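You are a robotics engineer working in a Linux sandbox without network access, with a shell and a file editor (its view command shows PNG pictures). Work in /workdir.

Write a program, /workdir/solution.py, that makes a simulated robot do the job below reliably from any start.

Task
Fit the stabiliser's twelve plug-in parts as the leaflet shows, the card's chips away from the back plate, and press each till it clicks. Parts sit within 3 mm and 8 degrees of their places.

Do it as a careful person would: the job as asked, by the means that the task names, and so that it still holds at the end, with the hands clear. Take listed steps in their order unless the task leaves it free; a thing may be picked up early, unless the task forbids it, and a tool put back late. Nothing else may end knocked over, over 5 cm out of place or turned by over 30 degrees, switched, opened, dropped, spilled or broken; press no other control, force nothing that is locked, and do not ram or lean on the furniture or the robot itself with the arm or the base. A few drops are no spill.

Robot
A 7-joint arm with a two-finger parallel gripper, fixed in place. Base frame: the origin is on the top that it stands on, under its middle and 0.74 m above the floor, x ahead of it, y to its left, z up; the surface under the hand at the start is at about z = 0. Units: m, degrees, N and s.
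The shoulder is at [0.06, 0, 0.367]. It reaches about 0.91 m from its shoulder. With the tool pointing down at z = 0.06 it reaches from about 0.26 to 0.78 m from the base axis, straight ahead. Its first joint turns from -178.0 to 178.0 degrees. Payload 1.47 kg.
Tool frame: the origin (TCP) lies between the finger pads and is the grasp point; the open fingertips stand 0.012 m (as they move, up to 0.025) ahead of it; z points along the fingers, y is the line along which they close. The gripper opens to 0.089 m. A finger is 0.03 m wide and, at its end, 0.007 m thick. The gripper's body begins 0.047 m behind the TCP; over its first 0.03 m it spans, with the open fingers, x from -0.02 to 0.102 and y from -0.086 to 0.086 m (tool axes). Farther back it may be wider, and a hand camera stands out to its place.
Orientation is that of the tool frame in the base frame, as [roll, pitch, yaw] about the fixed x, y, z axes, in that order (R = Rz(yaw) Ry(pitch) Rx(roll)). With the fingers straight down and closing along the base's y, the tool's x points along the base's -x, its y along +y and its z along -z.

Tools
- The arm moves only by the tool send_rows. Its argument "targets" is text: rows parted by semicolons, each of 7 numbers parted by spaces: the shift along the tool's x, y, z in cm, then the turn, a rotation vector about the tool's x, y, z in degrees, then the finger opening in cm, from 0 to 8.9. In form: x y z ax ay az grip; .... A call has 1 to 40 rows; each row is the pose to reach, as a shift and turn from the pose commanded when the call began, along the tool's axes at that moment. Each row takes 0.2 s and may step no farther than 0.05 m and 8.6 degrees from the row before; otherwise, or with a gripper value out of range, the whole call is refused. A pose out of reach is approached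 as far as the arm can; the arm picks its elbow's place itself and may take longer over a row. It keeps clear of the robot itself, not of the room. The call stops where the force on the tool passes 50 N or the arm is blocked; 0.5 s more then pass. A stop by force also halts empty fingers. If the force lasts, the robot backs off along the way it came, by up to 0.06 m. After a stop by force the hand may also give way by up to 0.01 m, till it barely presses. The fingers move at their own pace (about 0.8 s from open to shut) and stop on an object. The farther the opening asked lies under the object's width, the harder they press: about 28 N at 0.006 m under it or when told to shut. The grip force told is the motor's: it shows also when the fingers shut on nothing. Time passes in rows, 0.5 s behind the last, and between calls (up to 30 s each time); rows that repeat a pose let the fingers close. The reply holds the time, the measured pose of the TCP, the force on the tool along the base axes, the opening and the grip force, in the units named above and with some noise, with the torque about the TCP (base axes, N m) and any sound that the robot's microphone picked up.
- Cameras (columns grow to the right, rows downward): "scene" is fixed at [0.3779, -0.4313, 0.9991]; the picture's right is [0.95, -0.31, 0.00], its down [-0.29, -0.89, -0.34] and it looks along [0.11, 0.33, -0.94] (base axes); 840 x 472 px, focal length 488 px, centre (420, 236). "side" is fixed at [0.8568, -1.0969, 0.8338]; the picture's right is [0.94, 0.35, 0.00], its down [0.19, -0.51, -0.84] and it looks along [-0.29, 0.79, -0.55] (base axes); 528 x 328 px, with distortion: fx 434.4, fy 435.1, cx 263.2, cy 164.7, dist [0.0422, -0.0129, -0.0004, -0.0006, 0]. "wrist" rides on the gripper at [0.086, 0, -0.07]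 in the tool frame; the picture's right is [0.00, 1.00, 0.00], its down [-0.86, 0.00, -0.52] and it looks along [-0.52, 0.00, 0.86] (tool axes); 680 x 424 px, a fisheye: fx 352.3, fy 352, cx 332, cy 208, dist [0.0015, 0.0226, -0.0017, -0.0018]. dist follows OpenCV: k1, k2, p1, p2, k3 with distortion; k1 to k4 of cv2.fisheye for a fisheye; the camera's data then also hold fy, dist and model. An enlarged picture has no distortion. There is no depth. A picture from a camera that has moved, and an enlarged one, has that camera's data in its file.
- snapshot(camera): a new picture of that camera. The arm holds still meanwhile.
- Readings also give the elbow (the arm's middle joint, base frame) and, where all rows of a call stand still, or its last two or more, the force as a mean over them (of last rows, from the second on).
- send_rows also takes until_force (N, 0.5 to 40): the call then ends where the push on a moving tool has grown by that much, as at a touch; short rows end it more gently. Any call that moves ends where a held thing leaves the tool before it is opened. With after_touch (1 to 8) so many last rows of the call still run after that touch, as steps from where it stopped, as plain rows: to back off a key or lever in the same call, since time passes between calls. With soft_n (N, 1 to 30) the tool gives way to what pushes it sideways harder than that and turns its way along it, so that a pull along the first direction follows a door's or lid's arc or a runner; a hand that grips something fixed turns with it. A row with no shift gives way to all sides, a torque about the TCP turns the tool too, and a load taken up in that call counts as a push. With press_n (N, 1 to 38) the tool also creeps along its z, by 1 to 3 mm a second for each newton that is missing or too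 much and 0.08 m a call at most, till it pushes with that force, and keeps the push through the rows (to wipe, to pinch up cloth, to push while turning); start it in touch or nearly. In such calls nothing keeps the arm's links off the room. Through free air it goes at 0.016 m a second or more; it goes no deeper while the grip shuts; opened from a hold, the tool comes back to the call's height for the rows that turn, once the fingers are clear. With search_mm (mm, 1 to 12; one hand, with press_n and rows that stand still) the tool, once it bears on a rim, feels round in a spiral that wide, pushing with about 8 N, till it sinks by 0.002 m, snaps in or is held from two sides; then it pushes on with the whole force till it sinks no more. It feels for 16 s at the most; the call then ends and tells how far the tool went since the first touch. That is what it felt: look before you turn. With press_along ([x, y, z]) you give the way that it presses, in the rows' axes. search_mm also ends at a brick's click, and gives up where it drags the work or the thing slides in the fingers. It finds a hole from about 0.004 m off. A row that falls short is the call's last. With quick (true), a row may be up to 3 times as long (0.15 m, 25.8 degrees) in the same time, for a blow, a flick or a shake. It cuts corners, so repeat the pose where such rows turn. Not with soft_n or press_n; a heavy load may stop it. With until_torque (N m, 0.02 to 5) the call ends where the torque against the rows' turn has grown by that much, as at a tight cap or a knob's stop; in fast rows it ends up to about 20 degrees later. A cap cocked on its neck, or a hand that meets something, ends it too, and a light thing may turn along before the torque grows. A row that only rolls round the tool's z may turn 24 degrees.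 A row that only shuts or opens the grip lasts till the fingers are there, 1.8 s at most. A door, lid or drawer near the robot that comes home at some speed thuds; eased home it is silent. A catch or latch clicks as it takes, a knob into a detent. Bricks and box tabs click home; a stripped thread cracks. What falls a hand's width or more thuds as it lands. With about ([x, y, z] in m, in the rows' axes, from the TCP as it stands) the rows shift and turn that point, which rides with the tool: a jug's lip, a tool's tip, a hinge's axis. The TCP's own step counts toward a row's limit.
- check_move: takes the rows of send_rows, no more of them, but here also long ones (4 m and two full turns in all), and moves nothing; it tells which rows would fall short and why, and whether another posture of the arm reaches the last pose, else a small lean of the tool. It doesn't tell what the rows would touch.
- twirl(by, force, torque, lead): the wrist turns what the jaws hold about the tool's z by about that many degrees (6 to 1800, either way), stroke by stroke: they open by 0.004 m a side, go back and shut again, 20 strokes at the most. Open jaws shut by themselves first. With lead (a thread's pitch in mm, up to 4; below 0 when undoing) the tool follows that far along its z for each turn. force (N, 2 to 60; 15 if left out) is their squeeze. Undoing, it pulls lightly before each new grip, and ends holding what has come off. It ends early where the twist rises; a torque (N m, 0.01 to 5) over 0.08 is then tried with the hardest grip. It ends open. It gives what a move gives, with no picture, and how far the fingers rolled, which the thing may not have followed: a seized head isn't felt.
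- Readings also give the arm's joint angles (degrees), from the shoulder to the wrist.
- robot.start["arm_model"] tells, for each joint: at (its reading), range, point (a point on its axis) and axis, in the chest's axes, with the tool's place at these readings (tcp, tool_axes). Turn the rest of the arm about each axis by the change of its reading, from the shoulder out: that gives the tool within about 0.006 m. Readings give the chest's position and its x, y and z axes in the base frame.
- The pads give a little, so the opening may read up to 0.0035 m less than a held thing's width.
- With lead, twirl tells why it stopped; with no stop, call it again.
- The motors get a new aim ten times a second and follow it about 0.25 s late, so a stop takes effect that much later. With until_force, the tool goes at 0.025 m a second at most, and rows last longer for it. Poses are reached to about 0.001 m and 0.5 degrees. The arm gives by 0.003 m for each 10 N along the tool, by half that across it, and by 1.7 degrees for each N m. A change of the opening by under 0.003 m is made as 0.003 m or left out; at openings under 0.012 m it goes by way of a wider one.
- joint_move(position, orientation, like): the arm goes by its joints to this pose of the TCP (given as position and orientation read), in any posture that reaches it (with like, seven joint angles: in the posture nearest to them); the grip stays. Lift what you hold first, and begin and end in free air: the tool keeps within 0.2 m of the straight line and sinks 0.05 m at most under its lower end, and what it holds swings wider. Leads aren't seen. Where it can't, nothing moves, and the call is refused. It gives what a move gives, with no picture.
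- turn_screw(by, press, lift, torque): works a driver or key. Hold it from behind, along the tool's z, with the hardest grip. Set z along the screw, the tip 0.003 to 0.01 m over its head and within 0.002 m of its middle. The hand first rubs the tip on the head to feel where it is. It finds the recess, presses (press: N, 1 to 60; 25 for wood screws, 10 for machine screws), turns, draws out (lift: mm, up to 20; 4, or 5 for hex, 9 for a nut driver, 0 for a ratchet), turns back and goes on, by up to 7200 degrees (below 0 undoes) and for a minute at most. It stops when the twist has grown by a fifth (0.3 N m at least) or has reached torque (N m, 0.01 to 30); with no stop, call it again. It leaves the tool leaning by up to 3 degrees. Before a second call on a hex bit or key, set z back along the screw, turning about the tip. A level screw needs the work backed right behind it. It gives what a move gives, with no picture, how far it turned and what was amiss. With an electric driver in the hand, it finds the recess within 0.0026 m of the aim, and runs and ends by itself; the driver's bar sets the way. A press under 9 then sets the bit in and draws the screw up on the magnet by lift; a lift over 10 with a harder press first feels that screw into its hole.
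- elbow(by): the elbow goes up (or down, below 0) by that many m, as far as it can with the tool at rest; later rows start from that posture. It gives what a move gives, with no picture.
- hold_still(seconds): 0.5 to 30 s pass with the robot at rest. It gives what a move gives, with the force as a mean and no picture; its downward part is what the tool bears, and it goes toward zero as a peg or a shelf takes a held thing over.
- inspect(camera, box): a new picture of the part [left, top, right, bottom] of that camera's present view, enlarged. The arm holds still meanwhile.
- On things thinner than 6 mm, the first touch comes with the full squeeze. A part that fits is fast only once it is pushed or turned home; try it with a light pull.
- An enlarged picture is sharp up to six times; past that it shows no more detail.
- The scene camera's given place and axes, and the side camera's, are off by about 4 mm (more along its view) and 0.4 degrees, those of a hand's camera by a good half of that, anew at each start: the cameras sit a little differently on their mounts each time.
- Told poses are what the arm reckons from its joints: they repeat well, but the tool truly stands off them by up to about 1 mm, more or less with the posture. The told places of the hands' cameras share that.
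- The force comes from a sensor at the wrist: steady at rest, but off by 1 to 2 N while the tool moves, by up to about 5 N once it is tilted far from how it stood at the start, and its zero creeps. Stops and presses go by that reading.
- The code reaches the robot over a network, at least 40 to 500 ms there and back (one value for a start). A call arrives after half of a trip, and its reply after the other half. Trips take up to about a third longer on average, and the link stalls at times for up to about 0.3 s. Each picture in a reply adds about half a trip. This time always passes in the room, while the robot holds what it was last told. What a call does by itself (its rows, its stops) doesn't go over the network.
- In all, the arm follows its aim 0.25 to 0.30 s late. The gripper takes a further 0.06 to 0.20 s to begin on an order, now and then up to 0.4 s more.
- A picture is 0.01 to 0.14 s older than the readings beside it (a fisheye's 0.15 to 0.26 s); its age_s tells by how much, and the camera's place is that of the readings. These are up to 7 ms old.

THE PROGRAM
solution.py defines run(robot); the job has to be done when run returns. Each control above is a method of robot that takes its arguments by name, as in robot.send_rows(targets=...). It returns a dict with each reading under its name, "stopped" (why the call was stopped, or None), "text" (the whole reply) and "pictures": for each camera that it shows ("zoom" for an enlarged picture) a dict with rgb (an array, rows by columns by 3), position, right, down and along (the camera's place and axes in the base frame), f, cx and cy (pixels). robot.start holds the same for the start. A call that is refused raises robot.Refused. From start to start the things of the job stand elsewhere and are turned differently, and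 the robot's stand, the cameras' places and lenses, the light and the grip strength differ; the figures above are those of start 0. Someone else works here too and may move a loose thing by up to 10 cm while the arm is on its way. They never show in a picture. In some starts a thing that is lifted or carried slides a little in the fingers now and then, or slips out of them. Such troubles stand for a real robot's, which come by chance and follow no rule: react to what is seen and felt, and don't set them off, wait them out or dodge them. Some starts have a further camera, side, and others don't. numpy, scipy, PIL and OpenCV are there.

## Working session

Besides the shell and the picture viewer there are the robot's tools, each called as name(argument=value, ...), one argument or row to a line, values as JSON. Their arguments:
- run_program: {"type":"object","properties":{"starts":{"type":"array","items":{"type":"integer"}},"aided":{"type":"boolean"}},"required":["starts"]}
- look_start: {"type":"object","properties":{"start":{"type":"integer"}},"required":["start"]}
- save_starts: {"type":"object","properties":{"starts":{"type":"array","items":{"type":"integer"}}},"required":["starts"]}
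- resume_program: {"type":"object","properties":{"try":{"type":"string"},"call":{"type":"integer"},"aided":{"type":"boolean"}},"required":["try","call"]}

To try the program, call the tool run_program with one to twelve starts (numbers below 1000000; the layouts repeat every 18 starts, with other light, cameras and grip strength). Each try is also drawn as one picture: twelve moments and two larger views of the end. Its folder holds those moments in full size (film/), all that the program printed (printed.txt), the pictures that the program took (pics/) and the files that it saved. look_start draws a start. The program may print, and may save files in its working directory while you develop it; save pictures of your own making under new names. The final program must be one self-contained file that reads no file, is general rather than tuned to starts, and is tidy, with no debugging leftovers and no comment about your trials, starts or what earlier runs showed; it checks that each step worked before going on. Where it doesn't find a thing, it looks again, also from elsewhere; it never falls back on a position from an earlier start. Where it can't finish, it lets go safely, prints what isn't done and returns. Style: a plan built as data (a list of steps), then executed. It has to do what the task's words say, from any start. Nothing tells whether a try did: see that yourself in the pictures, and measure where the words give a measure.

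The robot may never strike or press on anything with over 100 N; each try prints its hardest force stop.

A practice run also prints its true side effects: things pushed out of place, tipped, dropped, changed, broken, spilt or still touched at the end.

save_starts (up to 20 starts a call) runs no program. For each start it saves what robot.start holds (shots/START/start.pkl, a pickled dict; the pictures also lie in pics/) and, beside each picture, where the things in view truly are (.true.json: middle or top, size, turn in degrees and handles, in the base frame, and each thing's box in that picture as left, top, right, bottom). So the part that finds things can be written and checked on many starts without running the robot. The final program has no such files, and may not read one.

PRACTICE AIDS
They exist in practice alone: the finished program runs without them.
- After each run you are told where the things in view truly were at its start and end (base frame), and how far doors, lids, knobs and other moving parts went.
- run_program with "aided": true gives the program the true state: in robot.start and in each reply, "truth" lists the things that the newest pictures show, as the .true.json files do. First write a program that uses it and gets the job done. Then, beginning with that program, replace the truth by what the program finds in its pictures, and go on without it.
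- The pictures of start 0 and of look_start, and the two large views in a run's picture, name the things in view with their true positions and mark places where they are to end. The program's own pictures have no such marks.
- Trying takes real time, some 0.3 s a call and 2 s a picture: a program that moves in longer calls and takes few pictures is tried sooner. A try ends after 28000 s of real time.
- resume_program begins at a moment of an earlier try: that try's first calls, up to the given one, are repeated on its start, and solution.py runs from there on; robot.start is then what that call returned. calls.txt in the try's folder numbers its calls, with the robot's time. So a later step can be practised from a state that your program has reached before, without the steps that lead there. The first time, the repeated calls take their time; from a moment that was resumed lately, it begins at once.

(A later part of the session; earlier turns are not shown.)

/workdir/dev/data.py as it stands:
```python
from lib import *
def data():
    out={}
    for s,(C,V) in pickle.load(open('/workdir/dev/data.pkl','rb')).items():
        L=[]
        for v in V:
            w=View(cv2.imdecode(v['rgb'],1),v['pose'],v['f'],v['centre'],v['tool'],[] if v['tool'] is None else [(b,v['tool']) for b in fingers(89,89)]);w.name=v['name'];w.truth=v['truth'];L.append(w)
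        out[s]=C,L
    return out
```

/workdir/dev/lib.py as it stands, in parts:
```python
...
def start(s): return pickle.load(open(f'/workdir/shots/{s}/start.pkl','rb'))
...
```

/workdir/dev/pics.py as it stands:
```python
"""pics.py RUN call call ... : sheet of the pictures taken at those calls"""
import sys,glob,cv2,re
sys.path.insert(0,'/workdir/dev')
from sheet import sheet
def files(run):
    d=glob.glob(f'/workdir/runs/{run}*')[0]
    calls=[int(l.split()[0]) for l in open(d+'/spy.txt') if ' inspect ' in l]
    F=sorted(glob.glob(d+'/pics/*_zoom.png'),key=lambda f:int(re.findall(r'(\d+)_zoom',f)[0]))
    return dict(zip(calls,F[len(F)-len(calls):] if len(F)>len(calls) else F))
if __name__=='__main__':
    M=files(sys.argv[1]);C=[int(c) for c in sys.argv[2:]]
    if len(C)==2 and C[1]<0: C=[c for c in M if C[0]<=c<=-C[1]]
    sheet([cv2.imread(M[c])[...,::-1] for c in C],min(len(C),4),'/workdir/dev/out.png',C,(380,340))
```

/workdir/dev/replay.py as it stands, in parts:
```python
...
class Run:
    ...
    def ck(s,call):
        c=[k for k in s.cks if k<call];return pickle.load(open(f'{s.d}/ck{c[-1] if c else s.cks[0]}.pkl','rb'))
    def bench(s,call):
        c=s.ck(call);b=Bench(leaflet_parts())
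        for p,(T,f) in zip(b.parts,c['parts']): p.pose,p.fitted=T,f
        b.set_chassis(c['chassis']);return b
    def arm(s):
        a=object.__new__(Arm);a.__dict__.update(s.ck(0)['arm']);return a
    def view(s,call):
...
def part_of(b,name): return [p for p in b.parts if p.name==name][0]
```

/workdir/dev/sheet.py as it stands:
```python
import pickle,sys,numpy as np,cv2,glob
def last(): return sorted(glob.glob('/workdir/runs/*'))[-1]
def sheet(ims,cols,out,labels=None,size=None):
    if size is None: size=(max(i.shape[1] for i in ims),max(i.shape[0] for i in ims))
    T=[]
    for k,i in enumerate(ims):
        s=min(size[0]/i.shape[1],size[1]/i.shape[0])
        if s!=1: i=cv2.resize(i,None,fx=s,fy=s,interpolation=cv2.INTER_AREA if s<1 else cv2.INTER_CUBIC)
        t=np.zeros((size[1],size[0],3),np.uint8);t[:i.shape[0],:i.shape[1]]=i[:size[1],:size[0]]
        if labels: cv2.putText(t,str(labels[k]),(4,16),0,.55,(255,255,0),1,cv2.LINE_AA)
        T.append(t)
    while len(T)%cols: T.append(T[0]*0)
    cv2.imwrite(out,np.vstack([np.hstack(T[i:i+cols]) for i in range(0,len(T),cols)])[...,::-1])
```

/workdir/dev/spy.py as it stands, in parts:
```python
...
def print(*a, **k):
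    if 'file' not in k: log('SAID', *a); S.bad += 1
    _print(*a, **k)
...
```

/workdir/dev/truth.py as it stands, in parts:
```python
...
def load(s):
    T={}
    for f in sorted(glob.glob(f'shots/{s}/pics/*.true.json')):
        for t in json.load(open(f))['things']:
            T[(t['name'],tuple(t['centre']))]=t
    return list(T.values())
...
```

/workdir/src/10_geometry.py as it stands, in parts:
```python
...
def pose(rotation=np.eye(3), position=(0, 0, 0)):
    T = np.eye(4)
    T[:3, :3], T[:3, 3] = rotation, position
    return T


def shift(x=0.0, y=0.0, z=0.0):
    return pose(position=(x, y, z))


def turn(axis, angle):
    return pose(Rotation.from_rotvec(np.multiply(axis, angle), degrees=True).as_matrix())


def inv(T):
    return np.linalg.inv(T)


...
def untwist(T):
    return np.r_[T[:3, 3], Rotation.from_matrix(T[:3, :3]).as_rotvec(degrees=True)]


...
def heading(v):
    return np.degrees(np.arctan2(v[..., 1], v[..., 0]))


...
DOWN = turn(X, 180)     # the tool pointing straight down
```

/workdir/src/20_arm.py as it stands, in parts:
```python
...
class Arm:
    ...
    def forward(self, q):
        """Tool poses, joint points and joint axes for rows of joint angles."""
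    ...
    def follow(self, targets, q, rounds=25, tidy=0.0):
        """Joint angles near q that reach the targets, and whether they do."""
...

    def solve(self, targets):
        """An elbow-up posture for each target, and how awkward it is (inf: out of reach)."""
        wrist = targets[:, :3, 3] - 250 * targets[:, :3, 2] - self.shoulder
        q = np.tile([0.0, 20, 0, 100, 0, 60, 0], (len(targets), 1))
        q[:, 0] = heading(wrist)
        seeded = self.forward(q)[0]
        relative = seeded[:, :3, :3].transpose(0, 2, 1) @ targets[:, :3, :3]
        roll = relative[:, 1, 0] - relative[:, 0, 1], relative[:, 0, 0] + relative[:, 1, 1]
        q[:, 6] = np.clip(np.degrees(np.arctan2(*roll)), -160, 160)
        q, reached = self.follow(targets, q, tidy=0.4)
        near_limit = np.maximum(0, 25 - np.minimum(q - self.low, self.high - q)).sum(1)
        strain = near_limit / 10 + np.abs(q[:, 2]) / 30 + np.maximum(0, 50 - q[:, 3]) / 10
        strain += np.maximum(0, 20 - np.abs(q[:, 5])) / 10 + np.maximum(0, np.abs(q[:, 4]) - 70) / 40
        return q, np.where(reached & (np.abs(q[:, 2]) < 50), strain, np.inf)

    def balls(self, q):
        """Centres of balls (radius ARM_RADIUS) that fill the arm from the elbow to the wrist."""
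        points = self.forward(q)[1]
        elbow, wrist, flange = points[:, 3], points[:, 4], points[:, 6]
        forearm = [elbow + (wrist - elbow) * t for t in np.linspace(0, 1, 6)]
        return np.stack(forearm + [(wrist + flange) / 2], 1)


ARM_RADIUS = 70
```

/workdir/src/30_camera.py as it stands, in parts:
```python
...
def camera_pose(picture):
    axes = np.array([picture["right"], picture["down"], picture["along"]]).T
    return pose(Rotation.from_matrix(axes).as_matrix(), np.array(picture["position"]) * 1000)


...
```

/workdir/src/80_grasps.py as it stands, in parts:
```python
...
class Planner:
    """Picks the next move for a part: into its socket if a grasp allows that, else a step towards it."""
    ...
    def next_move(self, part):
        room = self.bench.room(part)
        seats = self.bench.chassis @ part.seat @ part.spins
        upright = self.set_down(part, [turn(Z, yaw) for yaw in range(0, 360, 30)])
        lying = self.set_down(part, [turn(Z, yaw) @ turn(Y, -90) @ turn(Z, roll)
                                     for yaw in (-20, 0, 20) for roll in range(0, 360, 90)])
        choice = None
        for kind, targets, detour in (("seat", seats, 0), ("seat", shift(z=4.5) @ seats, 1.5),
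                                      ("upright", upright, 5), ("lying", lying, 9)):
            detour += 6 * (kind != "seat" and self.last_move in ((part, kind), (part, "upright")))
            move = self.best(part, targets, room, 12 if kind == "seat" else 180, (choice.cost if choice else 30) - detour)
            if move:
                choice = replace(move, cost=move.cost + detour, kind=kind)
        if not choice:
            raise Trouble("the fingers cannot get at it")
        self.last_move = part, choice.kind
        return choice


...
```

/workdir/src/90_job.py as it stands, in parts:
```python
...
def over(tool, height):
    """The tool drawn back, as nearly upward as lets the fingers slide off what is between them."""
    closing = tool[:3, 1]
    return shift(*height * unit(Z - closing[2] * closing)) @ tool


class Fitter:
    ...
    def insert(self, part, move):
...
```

```bash
cd /workdir; cat dev/lib.py dev/t12.py; cat dev/truth.py; python3 - <<'E'
import pickle,numpy as np,sys
sys.path.insert(0,'dev')
from lib import *
np.set_printoptions(suppress=True,precision=2,linewidth=200)
for n in (0,1,2,3,5,7,20,30):
    s=pickle.load(open(f'shots/{n}/start.pkl','rb'))
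    P=pose(Rotation.from_euler('xyz',s['orientation'],degrees=True).as_matrix(),np.array(s['position'])*1000)
    M=inv(P)@camera_pose(s['pictures']['wrist'])
    print(n,untwist(M),s['pictures']['wrist'].get('age_s'),s['orientation'])
E
```

```text
import glob,pickle,sys,time,json,os
sys.path.insert(0,'/workdir/dev')
for _f in sorted(glob.glob('/workdir/src/*.py')): exec(compile(open(_f).read(),_f,'exec'))
from sheet import sheet,last
np.set_printoptions(suppress=True,precision=2,linewidth=170)
def start(s): return pickle.load(open(f'/workdir/shots/{s}/start.pkl','rb'))
def views(run):
    d=glob.glob(f'/workdir/runs/{run:03d}_*')[0] if isinstance(run,int) else run
    out=[]
    for v in pickle.load(open(d+'/views.pkl','rb')):
        V=View(cv2.imdecode(v['rgb'],1),v['pose'],v['f'],v['centre'],v['tool'],[] if v['tool'] is None else [(b,v['tool']) for b in fingers(*[round(v['opening'])]*2)]);V.name=v['name'];V.info=v;out.append(V)
    return out
from data import *
D=data()
for s in map(int,sys.argv[1:]):
    C,V=D[s];b=Bench(leaflet_parts());b.set_chassis(C);g=colour_gains([v for v in V if v.name=='board'],b.in_sight)
    cl=[v for v in V if v.truth]
    for v in cl: v.rgb=balanced(v.rgb,g)
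    for k in range(0,len(cl),2):
        t=cl[k].truth;p=[p for p in b.parts if p.pose is None and (p.name==t['name'] or 'cartr' in t['name'] and p.name.endswith('fuse'))][0]
        p.pose=identify(p,cl[k:k+2],np.array(t['centre'])*1000,b).pose
    P=Planner(Arm(start(s)),b)
    for p in b.parts:
        for k in range(4):
            t0=time.time()
            try: m=P.next_move(p)
            except Trouble as e: print(s,p.name,e);break
            A=p.pose@m.spin@m.grasp;B=m.target@m.grasp;L=lambda T:round(np.degrees(np.arccos(-T[2,2]))*np.sign(T[2,0]+1e-3))
            print(s,f'{p.name:17s}',m.kind,'cost %.1f'%m.cost,'w',m.width,round(m.take_opening-m.width),round(m.leave_opening-m.width),'lean',L(A),L(B),'tip in part',apply(m.grasp,[0,0,tip(m.width)]).round(1),'t%.1f'%(time.time()-t0))
            p.pose=m.target
            if m.kind=="seat":break
        p.fitted=True;p.pose=C@p.seat
import json,numpy as np,glob,sys
def load(s):
    T={}
    for f in sorted(glob.glob(f'shots/{s}/pics/*.true.json')):
        for t in json.load(open(f))['things']:
            T[(t['name'],tuple(t['centre']))]=t
    return list(T.values())
def frame(T):
    for t in T:
        if t['name']=='stabiliser chassis': return np.array(t['centre'])*[1,1,0],np.radians(t['yaw'])
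    for t in T:
        if t['name']=='control card':
            a=np.radians(t['yaw']);R=Rz(a)
            return np.array(t['centre'])*[1,1,0]-R@[.19,.054,0],a
def Rz(a): return np.array([[np.cos(a),-np.sin(a),0],[np.sin(a),np.cos(a),0],[0,0,1]])
if __name__=='__main__':
  for s in map(int,sys.argv[1:]):
    T=load(s);c,a=frame(T);R=Rz(a)
    print('START',s,'chassis',c,np.degrees(a).round(1), 'robot in chassis frame',(R.T@(-c))[:2].round(3))
    for t in sorted(T,key=lambda t:t['name']):
        if 'stabiliser' in t['name'] and 'leaf' not in t['name'] or 'cartridge' in t['name'] : continue
        p=R.T@(np.array(t['centre'])-c)
        print(f"  {t['name']:18s} {p[0]*1000:5.0f} {p[1]*1000:5.0f} {p[2]*1000:3.0f} yaw {(t['yaw']-np.degrees(a)+180)%360-180:4.0f} tilt {t['tilt']:3d} r={np.hypot(*t['centre'][:2]):.2f}")
0 [ 86.58  -0.8  -69.85 -24.47 -24.33  87.55] 0.179 [-180.0, 0.1, -180.0]
1 [ 85.3   -0.9  -70.1  -24.3  -24.35  87.55] 0.201 [-180.0, 0.0, -180.0]
2 [ 85.3   -0.6  -70.   -24.42 -24.36  87.5 ] 0.163 [-180.0, 0.0, -180.0]
3 [ 86.3   -0.55 -69.7  -24.41 -24.41  87.51] 0.218 [180.0, 0.0, 179.9]
5 [ 84.9   -0.77 -70.   -24.43 -24.43  87.68] 0.233 [179.9, 0.0, 179.8]
7 [ 86.22  -0.45 -69.85 -24.47 -24.35  87.53] 0.17 [180.0, -0.1, -179.9]
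20 [ 85.12  -0.82 -69.85 -24.37 -24.49  87.51] 0.191 [-179.9, -0.1, -180.0]
30 [ 86.3   -0.88 -69.6  -24.32 -24.38  87.54] 0.241 [179.9, 0.0, 179.8]
```

```bash
cd /workdir; ls runs/022_start5 | head -30; sed -n '1,4p;131,134p' runs/022_start5/calls.txt | cut -c1-400; ls runs/022_start5/pics | head -5; cat runs/022_start5/pics/$(ls runs/022_start5/pics | grep json | sed -n 30p)
```

```text
calls.txt
ck123.pkl
ck142.pkl
ck173.pkl
ck197.pkl
ck228.pkl
ck263.pkl
ck288.pkl
ck297.pkl
ck327.pkl
ck357.pkl
ck387.pkl
ck412.pkl
ck420.pkl
ck446.pkl
ck45.pkl
ck455.pkl
ck479.pkl
ck489.pkl
ck514.pkl
ck81.pkl
film
film.png
log.txt
pics
printed.txt
solution.py
spy.txt
1 0.3 s inspect
2 6.0 s send_rows
3 10.2 s send_rows
4 12.1 s joint_move
131 292.7 s hold_still
132 293.1 s inspect
133 294.8 s send_rows
134 297.1 s send_rows
000_scene.json
000_scene.png
000_side.json
000_side.png
000_wrist.json
{"position": [0.4192, 0.1099, 0.1796], "right": [-1.0, -0.0027, -0.0006], "down": [-0.0023, 0.6951, 0.719], "along": [-0.0015, 0.719, -0.6951], "f": 1008.0, "cx": 341.6, "cy": 610.5, "age_s": 0.219}
```

```bash
cd /workdir; python3 - <<'E'
import sys
sys.path.insert(0,'dev')
from replay import *
for run,s in (('022_start5',5),('022_start2',2)):
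    R=Run(run)
    calls=[c for c in R.M if 'wrist' in R.lines[c]]
    out=[]
    for c in calls[::4]:
        j=json.load(open(R.M[c][:-3]+'json'));v=R.view(c)
        k=c
        while ' p=[' not in R.lines[k]: k-=1
        p=np.array([float(x) for x in re.findall(r' p=\[([^\]]*)\]',R.lines[k])[0].split()])
        d=v.tool[:3,:3].T@(v.tool[:3,3]-p)
        print(run,c,d,v.tool[:3,3]-p,np.array(j['position'])*1000-p, (R.ck(0)['told'][:3,3]+d))
E
```

```text
022_start5 10 [ 1.16 -0.02  0.43] [-0.27 -1.16 -0.33] [-18.9 -77.4  76.8] [ 86.05  -0.79 -69.57]
022_start5 24 [-0.12  1.65 -0.22] [ 1.65 -0.17  0.15] [ 0.1 47.1 99.5] [ 84.78   0.87 -70.22]
022_start5 56 [0.36 1.53 0.63] [ 1.54  0.14 -0.68] [ 6.6 96.4 52.4] [ 85.26   0.76 -69.37]
022_start5 87 [ 1.59 -0.26 -0.02] [ 0.27 -1.54 -0.39] [   1.4 -101.5   45.6] [ 86.48  -1.04 -70.02]
022_start5 113 [1.86 0.12 0.21] [ 0.77 -1.56 -0.69] [ 51.7 -87.9  44.7] [ 86.76  -0.66 -69.79]
022_start5 130 [ 1.25 -0.27  0.16] [-0.35 -1.14 -0.47] [-49.5 -88.2  45.5] [ 86.14  -1.04 -69.84]
022_start5 151 [1.81 1.93 0.5 ] [ 1.79 -1.92 -0.59] [86.2 -5.8 69.9] [ 86.71   1.16 -69.51]
022_start5 176 [1.43 2.07 0.59] [ 2.3  -1.07 -0.53] [72.7 40.  73.4] [ 86.33   1.3  -69.41]
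022_start5 201 [-0.23  1.67  0.48] [ 1.67 -0.21 -0.49] [ 1.2 80.6 74.2] [ 84.67   0.9  -69.53]
022_start5 224 [-0.24  1.53 -0.81] [1.74 0.12 0.13] [ 15.8 -23.4 106.7] [ 84.66   0.75 -70.81]
022_start5 250 [1.91 1.49 0.23] [ 1.91 -1.5  -0.23] [86.7 -1.2 69.9] [ 86.81   0.71 -69.77]
022_start5 266 [0.56 1.89 0.64] [ 1.94 -0.42 -0.61] [41.4 70.6 73.6] [ 85.46   1.12 -69.36]
022_start5 292 [1.84 0.26 0.15] [ 0.7  -1.73 -0.05] [ 41.7 -71.4  74.6] [ 86.74  -0.52 -69.85]
022_start5 310 [ 0.51 -0.12  0.64] [-0.14 -0.19 -0.79] [-98.3 -40.8  27.9] [ 85.41  -0.89 -69.36]
022_start5 338 [1.41 1.81 0.26] [ 2.14 -0.8  -0.27] [74.5 44.6 69.1] [ 86.31   1.03 -69.75]
022_start5 360 [1.2  1.66 0.53] [ 1.9  -0.82 -0.48] [71.9 40.3 73.8] [ 86.1    0.89 -69.47]
022_start5 381 [1.59 1.47 0.43] [ 2.02 -0.85 -0.28] [75.6 26.3 76.9] [ 86.48   0.7  -69.57]
022_start5 396 [1.63 0.11 0.22] [ 0.36 -1.59 -0.25] [ 25.3 -83.9  68.4] [ 86.53  -0.67 -69.78]
022_start5 423 [0.28 1.74 0.3 ] [ 1.66 -0.6  -0.28] [41.2 70.3 74. ] [ 85.18   0.97 -69.7 ]
022_start5 449 [1.81 0.27 0.5 ] [ 0.69 -1.72 -0.4 ] [ 42.3 -71.2  74.1] [ 86.71  -0.5  -69.51]
022_start5 464 [2.1  0.27 0.29] [ 0.55 -2.04 -0.32] [ 33.4 -81.2  68.7] [ 87.    -0.5  -69.71]
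022_start5 493 [1.12 1.97 0.18] [ 1.97 -1.14 -0.12] [71.6 40.  74.5] [ 86.02   1.2  -69.83]
022_start5 518 [1.99 0.17 0.27] [ 0.86 -1.81 -0.17] [ 42.2 -71.8  74. ] [ 86.89  -0.61 -69.73]
022_start5 534 [0.1  1.31 0.18] [ 1.28  0.31 -0.18] [-13.8  84.3  69.3] [ 84.99   0.54 -69.82]
022_start2 10 [1.12 0.56 0.5 ] [-0.61 -1.13 -0.4 ] [ -4.  -80.   76.7] [ 86.42  -0.04 -69.5 ]
022_start2 23 [-0.13 -0.16  0.1 ] [ 0.1  -0.18 -0.09] [-88.9  19.5  62.1] [ 85.17  -0.76 -69.9 ]
022_start2 63 [-0.15  1.03  0.29] [ 1.03 -0.2  -0.25] [ 0.6 96.  53.8] [ 85.15   0.43 -69.71]
022_start2 79 [-0.37  1.1   0.08] [ 0.77 -0.87 -0.1 ] [40.8 69.8 74.6] [ 84.93   0.5  -69.92]
022_start2 99 [0.52 1.46 0.18] [ 0.52 -1.46 -0.18] [86.  -1.  69.6] [ 85.82   0.86 -69.82]
022_start2 118 [0.47 1.62 0.48] [ 0.9  -1.4  -0.54] [91.5 32.1 52.8] [ 85.77   1.02 -69.52]
022_start2 144 [-0.43  1.03  0.19] [ 1.05 -0.37 -0.19] [-4.3 85.9 68.4] [ 84.87   0.43 -69.81]
022_start2 171 [ 0.55 -0.36 -0.02] [-0.32 -0.54 -0.21] [-97.5 -44.1  28.7] [ 85.85  -0.96 -70.02]
022_start2 198 [0.44 1.43 0.15] [ 1.16 -0.94 -0.16] [73.  47.6 68.1] [ 85.74   0.83 -69.85]
022_start2 229 [-0.04  1.61  0.33] [ 1.33 -0.91 -0.31] [50.9 86.5 45.3] [ 85.26   1.01 -69.67]
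022_start2 248 [0.7  1.39 0.  ] [ 0.67 -1.39 -0.18] [101.3  -0.8  45.1] [ 86.     0.79 -70.  ]
022_start2 278 [-0.57  0.62  0.19] [ 0.79 -0.28 -0.2 ] [-33.2  77.6  70.2] [ 84.73   0.02 -69.81]
022_start2 297 [-0.49  0.52  0.54] [ 0.76 -0.27 -0.39] [-49.9  86.3  45.6] [ 84.81  -0.08 -69.46]
022_start2 328 [0.33 1.52 0.28] [ 0.97 -1.2  -0.36] [87.8 49.5 45.1] [ 85.63   0.92 -69.72]
022_start2 353 [0.67 1.36 0.16] [ 0.67 -1.36 -0.16] [86.  -1.  69.8] [ 85.97   0.76 -69.84]
022_start2 374 [1.38 0.72 0.29] [ 0.07 -1.55 -0.29] [ 43.8 -74.9  69.6] [ 86.68   0.12 -69.71]
022_start2 390 [0.31 1.54 0.5 ] [ 0.92 -1.24 -0.56] [87.6 49.7 44.9] [ 85.61   0.94 -69.5 ]
022_start2 417 [ 1.01  1.04 -0.09] [ 0.35 -1.39 -0.18] [ 87.8 -51.   45.3] [ 86.31   0.44 -70.09]
022_start2 442 [1.18 0.16 0.17] [-0.15 -1.18 -0.18] [  1.1 -86.9  69.3] [ 86.48  -0.44 -69.83]
022_start2 466 [ 1.13  1.55 -0.13] [ 1.18 -1.48 -0.34] [107.6   6.2  27.8] [ 86.43   0.95 -70.13]
022_start2 488 [-0.1   1.32  0.23] [ 1.1  -0.74 -0.23] [43.4 73.3 69.8] [ 85.2    0.72 -69.77]
```

```bash
cd /workdir; python3 - <<'E'
import sys
sys.path.insert(0,'dev')
from replay import *
for run,s in (('022_start5',5),('022_start2',2)):
    R=Run(run)
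    calls=[c for c in R.M if 'wrist' in R.lines[c]]
    out=[]
    for c in calls:
        j=json.load(open(R.M[c][:-3]+'json'));v=R.view(c)
        k=c
        while ' p=[' not in R.lines[k]: k-=1
        p=np.array([float(x) for x in re.findall(r' p=\[([^\]]*)\]',R.lines[k])[0].split()])
        e=np.array(j['position'])*1000-p-v.tool[:3,:3]@[86,0,-70]
        out.append(np.r_[c,p,e,np.degrees(np.arccos(-v.tool[2,2]))])
    out=np.array(out);print(out[::5]);print(out[:,4:7].mean(0),out[:,4:7].std(0))
E
```

```text
[[ 10.   501.6  261.1  168.3    0.75  -0.28  -0.42   5.  ]
 [ 27.   492.2  245.3  169.4    0.96  -0.81  -0.5    5.21]
 [ 68.   423.9  211.4   84.7    0.58  -0.69  -0.26   9.55]
 [109.   316.6  416.7  130.8    0.86  -0.58  -0.48   3.26]
 [130.   679.8  326.5  133.9    0.85  -0.6   -0.19  14.81]
 [163.   563.5  280.7   95.3    0.56  -0.74  -0.7    0.54]
 [184.   697.4  373.9   86.5    0.66  -0.46  -0.54  10.85]
 [211.   478.3   14.3   75.7    0.8   -0.44   0.19  25.79]
 [250.   487.6  199.1   78.     0.81  -0.72  -0.23   0.09]
 [269.   510.4  152.7  116.5    1.05  -0.85  -0.25  14.95]
 [301.   478.1   -8.5  100.7    0.73  -1.03  -0.24   3.17]
 [335.   494.2   18.6  111.7    0.68  -1.25  -0.43  14.96]
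 [360.   702.9  274.1  113.4    0.56  -0.7   -0.53   2.95]
 [387.   579.4  207.9  104.8    0.47  -0.66  -0.28   4.98]
 [415.   463.4   34.6   99.9    0.7   -0.4   -0.29   2.71]
 [442.   490.6   21.3   49.3    0.55  -0.59  -0.37   0.3 ]
 [464.   492.    19.4   73.1    0.85  -0.73  -0.3    0.88]
 [496.   575.2  122.5  118.1    0.97  -0.85  -0.26  14.88]
 [524.   612.5  -22.7   80.9    0.48  -0.47  -0.33   0.76]]
[ 0.77 -0.71 -0.35] [0.23 0.25 0.21]
[[ 10.   383.   309.9  168.6    0.02  -0.46  -0.46   4.95]
 [ 45.   197.7  248.4  169.4    0.3   -1.09  -0.09  14.87]
 [ 73.   317.6  270.9   99.1    0.32  -1.12  -0.15  11.38]
 [ 98.   461.6  330.8   95.    -0.17  -0.86  -0.19   0.14]
 [118.   601.1  302.6   87.2    0.05  -1.07  -0.42  10.48]
 [155.   510.3   30.9   48.6    0.43  -1.    -0.2    0.15]
 [191.   525.7    3.8  104.2    0.52  -1.3   -0.28   2.99]
 [226.   412.6  233.9  127.9    0.59  -1.03  -0.17   3.05]
 [248.   384.9  249.5  132.4   -0.    -0.79   0.    15.15]
 [286.   510.     1.    99.7    0.12  -1.3   -0.45   3.17]
 [316.   524.    11.    46.     0.37  -1.41  -0.56  64.72]
 [344.   431.9  249.    76.5   -0.1   -0.92  -0.36   0.27]
 [374.   479.8  259.8   83.8    0.24  -0.65  -0.29   0.11]
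 [394.   581.4  177.1   83.9   -0.17  -1.26  -0.49  55.05]
 [432.   432.   289.4   78.7    0.17  -0.43  -0.19   0.24]
 [454.   605.   243.    85.5   -0.33  -1.39  -0.64  64.31]
 [488.   382.4  284.3   79.3    0.23  -1.05  -0.23   0.17]]
[ 0.21 -0.94 -0.2 ] [0.26 0.25 0.16]
```

```bash
cd /workdir; cat > /tmp/a.py <<'E'
import sys
sys.path.insert(0,'dev')
from replay import *
R=Run('022_start5');arm=R.arm();print(arm.low,arm.high)
b=R.bench(290)
for name,call in (('grey link block',298),('heat sink',421),('heat sink',456)):
    b=R.bench(call);p=part_of(b,name);P=Planner(arm,b);t=time.time();m=P.next_move(p);print(m.kind,m.cost,time.time()-t)
    tool=p.pose@m.spin@m.grasp
    T=np.array([tool,over(tool,20),over(tool,45),m.target@m.grasp,over(m.target@m.grasp,45)])
    q,s=arm.solve(T);print(T[:,:3,3],T[0,:3,2],'\n',q,s)
E
timeout 100 python3 -u /tmp/a.py
```

```text
[-175. -116. -175.   -3. -175.  -95. -175.] [175. 118. 175. 181. 175. 178. 175.]
lying 10.433623926794313 1.2457590103149414
[[489.93  18.87  29.47]
 [489.81  19.16  49.47]
 [489.67  19.51  74.47]
 [489.09  20.89  29.71]
 [489.09  20.89  74.71]] [-0.07 -0.05 -1.  ] 
 [[  3.5   32.21  -0.58 131.02  -6.02  21.19 -13.95]
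 [  3.4   28.71  -0.36 131.93  -5.72  23.79 -14.26]
 [  3.37  24.45  -0.18 132.74  -5.23  27.23 -14.71]
 [  2.78  32.25   0.01 130.66   0.06  22.09   0.28]
 [  2.78  24.57   0.   132.28   0.05  28.15   0.28]] [0.02 0.01 0.01 0.   0.  ]
lying 10.106503719766277 1.1365387439727783
[[491.06  21.13  28.96]
 [491.14  21.11  48.96]
 [491.23  21.08  73.96]
 [490.56  20.96  29.12]
 [490.56  20.96  74.12]] [-0.01 -0.03 -1.  ] 
 [[  3.6   31.64  -0.7  133.8   -4.53  15.45 115.44]
 [  3.37  28.02  -0.44 134.73  -4.4   18.14 115.24]
 [  3.23  23.61  -0.21 135.57  -4.03  21.71 114.85]
 [  2.78  31.41  -0.   134.66  -0.01  13.92  70.34]
 [  2.78  23.27  -0.   136.49  -0.01  20.24  70.34]] [0.48 0.2  0.01 0.61 0.  ]
lying 10.161374566451016 1.1542887687683105
[[492.29  19.66  28.58]
 [492.55  19.77  48.58]
 [492.89  19.91  73.58]
 [490.56  20.96  29.12]
 [490.56  20.96  74.12]] [-0.02  0.   -1.  ] 
 [[  2.52  31.83   0.06 133.5    0.4   15.6   69.56]
 [  2.56  28.24   0.04 134.39   0.39  18.3   69.59]
 [  2.59  23.87   0.02 135.17   0.35  21.88  69.64]
 [  2.78  31.41  -0.   134.66  -0.01  13.92  70.34]
 [  2.78  23.27  -0.   136.49  -0.01  20.24  70.34]] [0.44 0.17 0.   0.61 0.  ]
```

```bash
cd /workdir; sed -i 's/("lying", lying, 9)/("lying", lying, 12.5)/' src/80_grasps.py; timeout 100 python3 -u /tmp/a.py
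```

```text
[-175. -116. -175.   -3. -175.  -95. -175.] [175. 118. 175. 181. 175. 178. 175.]
upright 10.953458137235131 0.9219057559967041
[[471.6   11.18  27.8 ]
 [471.48  11.47  47.8 ]
 [471.33  11.82  72.79]
 [512.11  21.88  32.86]
 [512.11  21.88  77.86]] [ 0.84  0.34 -0.42] 
 [[  22.24   47.75  -26.95  151.33  155.24   86.95 -168.41]
 [  21.05   42.02  -27.32  153.49  152.69   83.59 -169.  ]
 [  18.17   34.21  -26.57  155.81  149.39   78.31 -169.  ]
 [   2.72   44.4     0.    103.96    0.13   56.63    0.17]
 [   2.72   38.4     0.    105.35    0.12   61.25    0.18]] [5.39  inf  inf 0.   0.  ]
upright 11.572539058718995 1.0363624095916748
[[473.42  26.82  26.79]
 [473.61  27.4   46.78]
 [473.85  28.14  71.77]
 [512.42  21.89  31.53]
 [512.42  21.89  76.53]] [ 0.86 -0.29 -0.43] 
 [[ -13.67   47.04   25.91  150.09 -151.32   85.57  167.22]
 [ -10.7    40.99   24.96  152.03 -148.3    81.61  168.79]
 [  -6.5    33.32   22.91  154.16 -144.96   76.07  169.  ]
 [   2.72   44.63    0.    103.81    0.13   56.55    0.17]
 [   2.72   38.61    0.    105.24    0.12   61.14    0.18]] [4.75 4.67  inf 0.   0.  ]
upright 11.48569809945435 1.0233051776885986
[[473.43  11.83  24.94]
 [473.49  11.68  44.94]
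 [473.57  11.5   69.94]
 [510.73  21.82  33.36]
 [510.73  21.82  78.36]] [ 0.86  0.36 -0.36] 
 [[  20.91   52.27  -26.17  150.29  156.1    94.6  -167.67]
 [  19.82   46.75  -26.78  152.62  153.36   91.64 -168.68]
 [  17.79   39.32  -26.96  155.2   149.86   87.01 -169.  ]
 [   2.73   40.89    0.    110.32    0.12   48.78    0.19]
 [   2.73   34.66    0.    111.63    0.11   53.71    0.2 ]] [5.4  5.18  inf 0.   0.  ]
```

```bash
cd /workdir; python3 - <<'E'
import re
s=open('src/20_arm.py').read()
old=s[s.index('    def solve(self'):s.index('    def balls(')]
new='''    def solve(self, targets):
        """An elbow-up posture for each target, and how awkward it is (inf: out of reach)."""
        q, strain = self.solve_from(targets, 60)
        awkward = np.flatnonzero(strain > 1.5)
        if len(awkward):    # the wrist may bend the other way
            other, its_strain = self.solve_from(targets[awkward], -50)
            better = its_strain < strain[awkward]
            q[awkward[better]], strain[awkward[better]] = other[better], its_strain[better]
        return q, strain

    def solve_from(self, targets, wrist_bend):
        wrist = targets[:, :3, 3] - 250 * targets[:, :3, 2] - self.shoulder
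        q = np.tile([0.0, 20, 0, 100, 0, wrist_bend, 0], (len(targets), 1))
        q[:, 0] = heading(wrist)
        seeded = self.forward(q)[0]
        relative = seeded[:, :3, :3].transpose(0, 2, 1) @ targets[:, :3, :3]
        roll = relative[:, 1, 0] - relative[:, 0, 1], relative[:, 0, 0] + relative[:, 1, 1]
        q[:, 6] = np.clip(np.degrees(np.arctan2(*roll)), -160, 160)
        q, reached = self.follow(targets, q, tidy=0.4)
        near_limit = np.maximum(0, 25 - np.minimum(q - self.low, self.high - q)).sum(1)
        strain = near_limit / 10 + np.abs(q[:, 2]) / 30 + np.maximum(0, 50 - q[:, 3]) / 10
        strain += np.maximum(0, 20 - np.abs(q[:, 5])) / 10 + np.maximum(0, np.abs(q[:, 4]) - 70) / 40
        return q, np.where(reached & (np.abs(q[:, 2]) < 50), strain, np.inf)

'''
open('src/20_arm.py','w').write(s.replace(old,new))
E
cat > /tmp/b.py <<'E'
import sys
sys.path.insert(0,'dev')
from replay import *
np.set_printoptions(precision=1)
R=Run('022_start5');arm=R.arm()
Y_=np.arange(0,181,15);print(Y_)
for lean in (65,55,-25,-35):
  for r in (400,450,500,550,600,650):
    T=np.array([shift(r,0,z)@turn(Z,y)@turn(Y,-lean)@DOWN for y in Y_ for z in (28,75)])
    q,s=arm.solve(T);print(lean,r,s.reshape(-1,2).max(1), q[0].round())
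E
timeout 100 python3 -u /tmp/b.py;  timeout 100 python3 -u /tmp/a.py
```

```text
[  0  15  30  45  60  75  90 105 120 135 150 165 180]
65 400 [inf 2.  0.3 0.3 0.8 1.2 1.7 1.6 1.4 1.5 1.7 2.  2.5] [ -1.  86.   0. 152.  -0. -89.  -1.]
65 450 [inf 1.9 0.4 0.3 0.7 1.3 1.6 1.2 1.1 1.2 1.5 2.  2.6] [ -0.  79.   0. 144.  -0. -89.  -0.]
65 500 [inf 1.7 0.3 0.2 0.7 1.3 1.1 0.8 0.8 0.9 1.4 inf inf] [ -0.  74.   0. 137.  -0. -89.  -0.]
65 550 [1.8 1.  0.2 0.1 0.7 1.1 0.6 0.3 0.3 inf inf inf inf] [ -0.  72.   0. 131.  -0. -88.  -0.]
65 600 [0.9 0.5 0.1 0.2 1.2 0.5 0.1 0.  inf inf inf inf inf] [ -0.  71.   0. 124.  -0. -79.  -0.]
65 650 [0.1 0.3 0.  0.2 0.9 0.1 0.  inf inf inf inf inf inf] [ -0.  71.   0. 115.   0. -71.  -0.]
55 400 [inf 2.7 0.5 0.1 0.7 1.2 1.5 1.5 1.4 1.5 1.7 2.1 2.5] [ -0.  75.   0. 155.  -0. -89.  -0.]
55 450 [inf 1.5 0.2 0.1 0.7 1.4 1.4 1.1 1.1 1.2 1.6 2.  2.6] [ -0.  68.   0. 149.  -0. -89.  -0.]
55 500 [1.3 0.8 0.1 0.1 0.7 1.4 0.9 0.7 0.8 1.  1.4 2.  inf] [ -0.  64.   0. 144.   0. -83.  -0.]
55 550 [0.4 0.4 0.  0.2 1.1 0.7 0.4 0.2 0.3 0.6 2.  inf inf] [ -0.  62.   0. 137.   0. -74.  -0.]
55 600 [0.  0.3 1.4 0.2 1.  0.1 0.1 0.  0.  inf inf inf inf] [ -0.  62.   0. 129.   0. -66.  -0.]
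55 650 [0.  0.3 1.4 1.3 0.4 0.  0.  0.  inf inf inf inf inf] [ -0.  63.   0. 120.   0. -58.  -0.]
-25 400 [0.  0.  0.  0.  0.  0.  0.  0.3 0.7 1.3 2.  2.8 3.4] [  0.  32.   0. 131.  -0.  42.   0.]
-25 450 [0.  0.  0.  0.  0.  0.  0.1 0.1 0.5 0.9 1.5 1.8 2.1] [  0.  37.   0. 119.  -0.  48.   0.]
-25 500 [0.  0.  0.  0.  0.  0.  0.1 0.1 0.3 1.8 1.7 1.1 1.1] [  0.  43.   0. 107.  -0.  54.   0.]
-25 550 [0.  0.  0.  0.  0.  0.  0.  0.1 0.1 2.6 2.1 1.3 0.8] [ 0. 50.  0. 93. -0. 62.  0.]
-25 600 [0.  0.  0.  0.  0.  0.  0.  0.1 0.1 1.4 2.6 1.7 1.2] [ 0. 59.  0. 76. -0. 70.  0.]
-25 650 [0.  0.  0.  0.  0.  0.  0.  0.1 0.1 0.8 2.6 2.2 1.7] [ 0. 73.  0. 50. -0. 82. -0.]
-35 400 [0.  0.  0.  0.  0.  0.  0.  0.3 0.8 1.3 1.6 2.5 3.3] [  0.  38.   0. 120.  -0.  56.   0.]
-35 450 [0.  0.  0.  0.  0.  0.  0.  0.2 0.6 1.2 1.4 1.9 2.5] [  0.  44.   0. 108.  -0.  63.   0.]
-35 500 [0.  0.  0.  0.  0.  0.  0.  0.  0.5 1.1 1.4 1.4 1.7] [ 0. 51.  0. 94. -0. 70.  0.]
-35 550 [0.  0.  0.  0.  0.  0.  0.  0.1 0.4 2.  1.4 1.3 1.4] [ 0. 59.  0. 78. -0. 78. -0.]
-35 600 [0.  0.  0.  0.  0.  0.  0.  0.1 0.2 1.1 1.6 1.  1. ] [ 0. 72.  0. 53. -0. 90. -0.]
-35 650 [inf inf inf 0.7 0.  0.  0.  0.1 0.1 0.5 2.2 0.9 0.6] [  0.  98.   0.  34.  -0. 123.  -0.]
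[-175. -116. -175.   -3. -175.  -95. -175.] [175. 118. 175. 181. 175. 178. 175.]
upright 8.777206487222038 0.8950471878051758
[[471.6   11.18  27.8 ]
 [471.48  11.47  47.8 ]
 [471.33  11.82  72.79]
 [512.11  21.88  32.86]
 [512.11  21.88  77.86]] [ 0.84  0.34 -0.42] 
 [[-47.32  77.2   17.5  142.4  -43.7  -74.62 -44.78]
 [-46.08  72.88  17.48 145.66 -42.47 -75.48 -43.06]
 [-44.04  67.09  17.04 149.44 -41.07 -76.51 -40.06]
 [  2.72  44.4    0.   103.96   0.13  56.63   0.17]
 [  2.72  38.4    0.   105.35   0.12  61.25   0.18]] [1.05 1.13 1.22 0.   0.  ]
lying 13.606503719766277 1.2239253520965576
[[491.06  21.13  28.96]
 [491.14  21.11  48.96]
 [491.23  21.08  73.96]
 [490.56  20.96  29.12]
 [490.56  20.96  74.12]] [-0.01 -0.03 -1.  ] 
 [[  3.6   31.64  -0.7  133.8   -4.53  15.45 115.44]
 [  3.37  28.02  -0.44 134.73  -4.4   18.14 115.24]
 [  3.23  23.61  -0.21 135.57  -4.03  21.71 114.85]
 [  2.78  31.41  -0.   134.66  -0.01  13.92  70.34]
 [  2.78  23.27  -0.   136.49  -0.01  20.24  70.34]] [0.48 0.2  0.01 0.61 0.  ]
upright 9.552571068058121 1.023207664489746
[[474.56  12.27  27.95]
 [474.62  12.13  47.95]
 [474.69  11.94  72.95]
 [513.75  21.95  32.2 ]
 [513.75  21.95  77.2 ]] [ 0.75  0.32 -0.59] 
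 [[-28.12  63.44   7.74 146.18 -33.3  -72.52 -26.48]
 [-26.89  58.87   6.84 149.07 -33.37 -72.11 -24.23]
 [-25.    52.89   5.2  152.39 -33.86 -71.27 -20.89]
 [  2.7   52.55   0.    90.16   0.14  72.29   0.16]
 [  2.7   46.81   0.    91.93   0.14  76.26   0.17]] [0.51 0.44 0.3  0.   0.  ]
```

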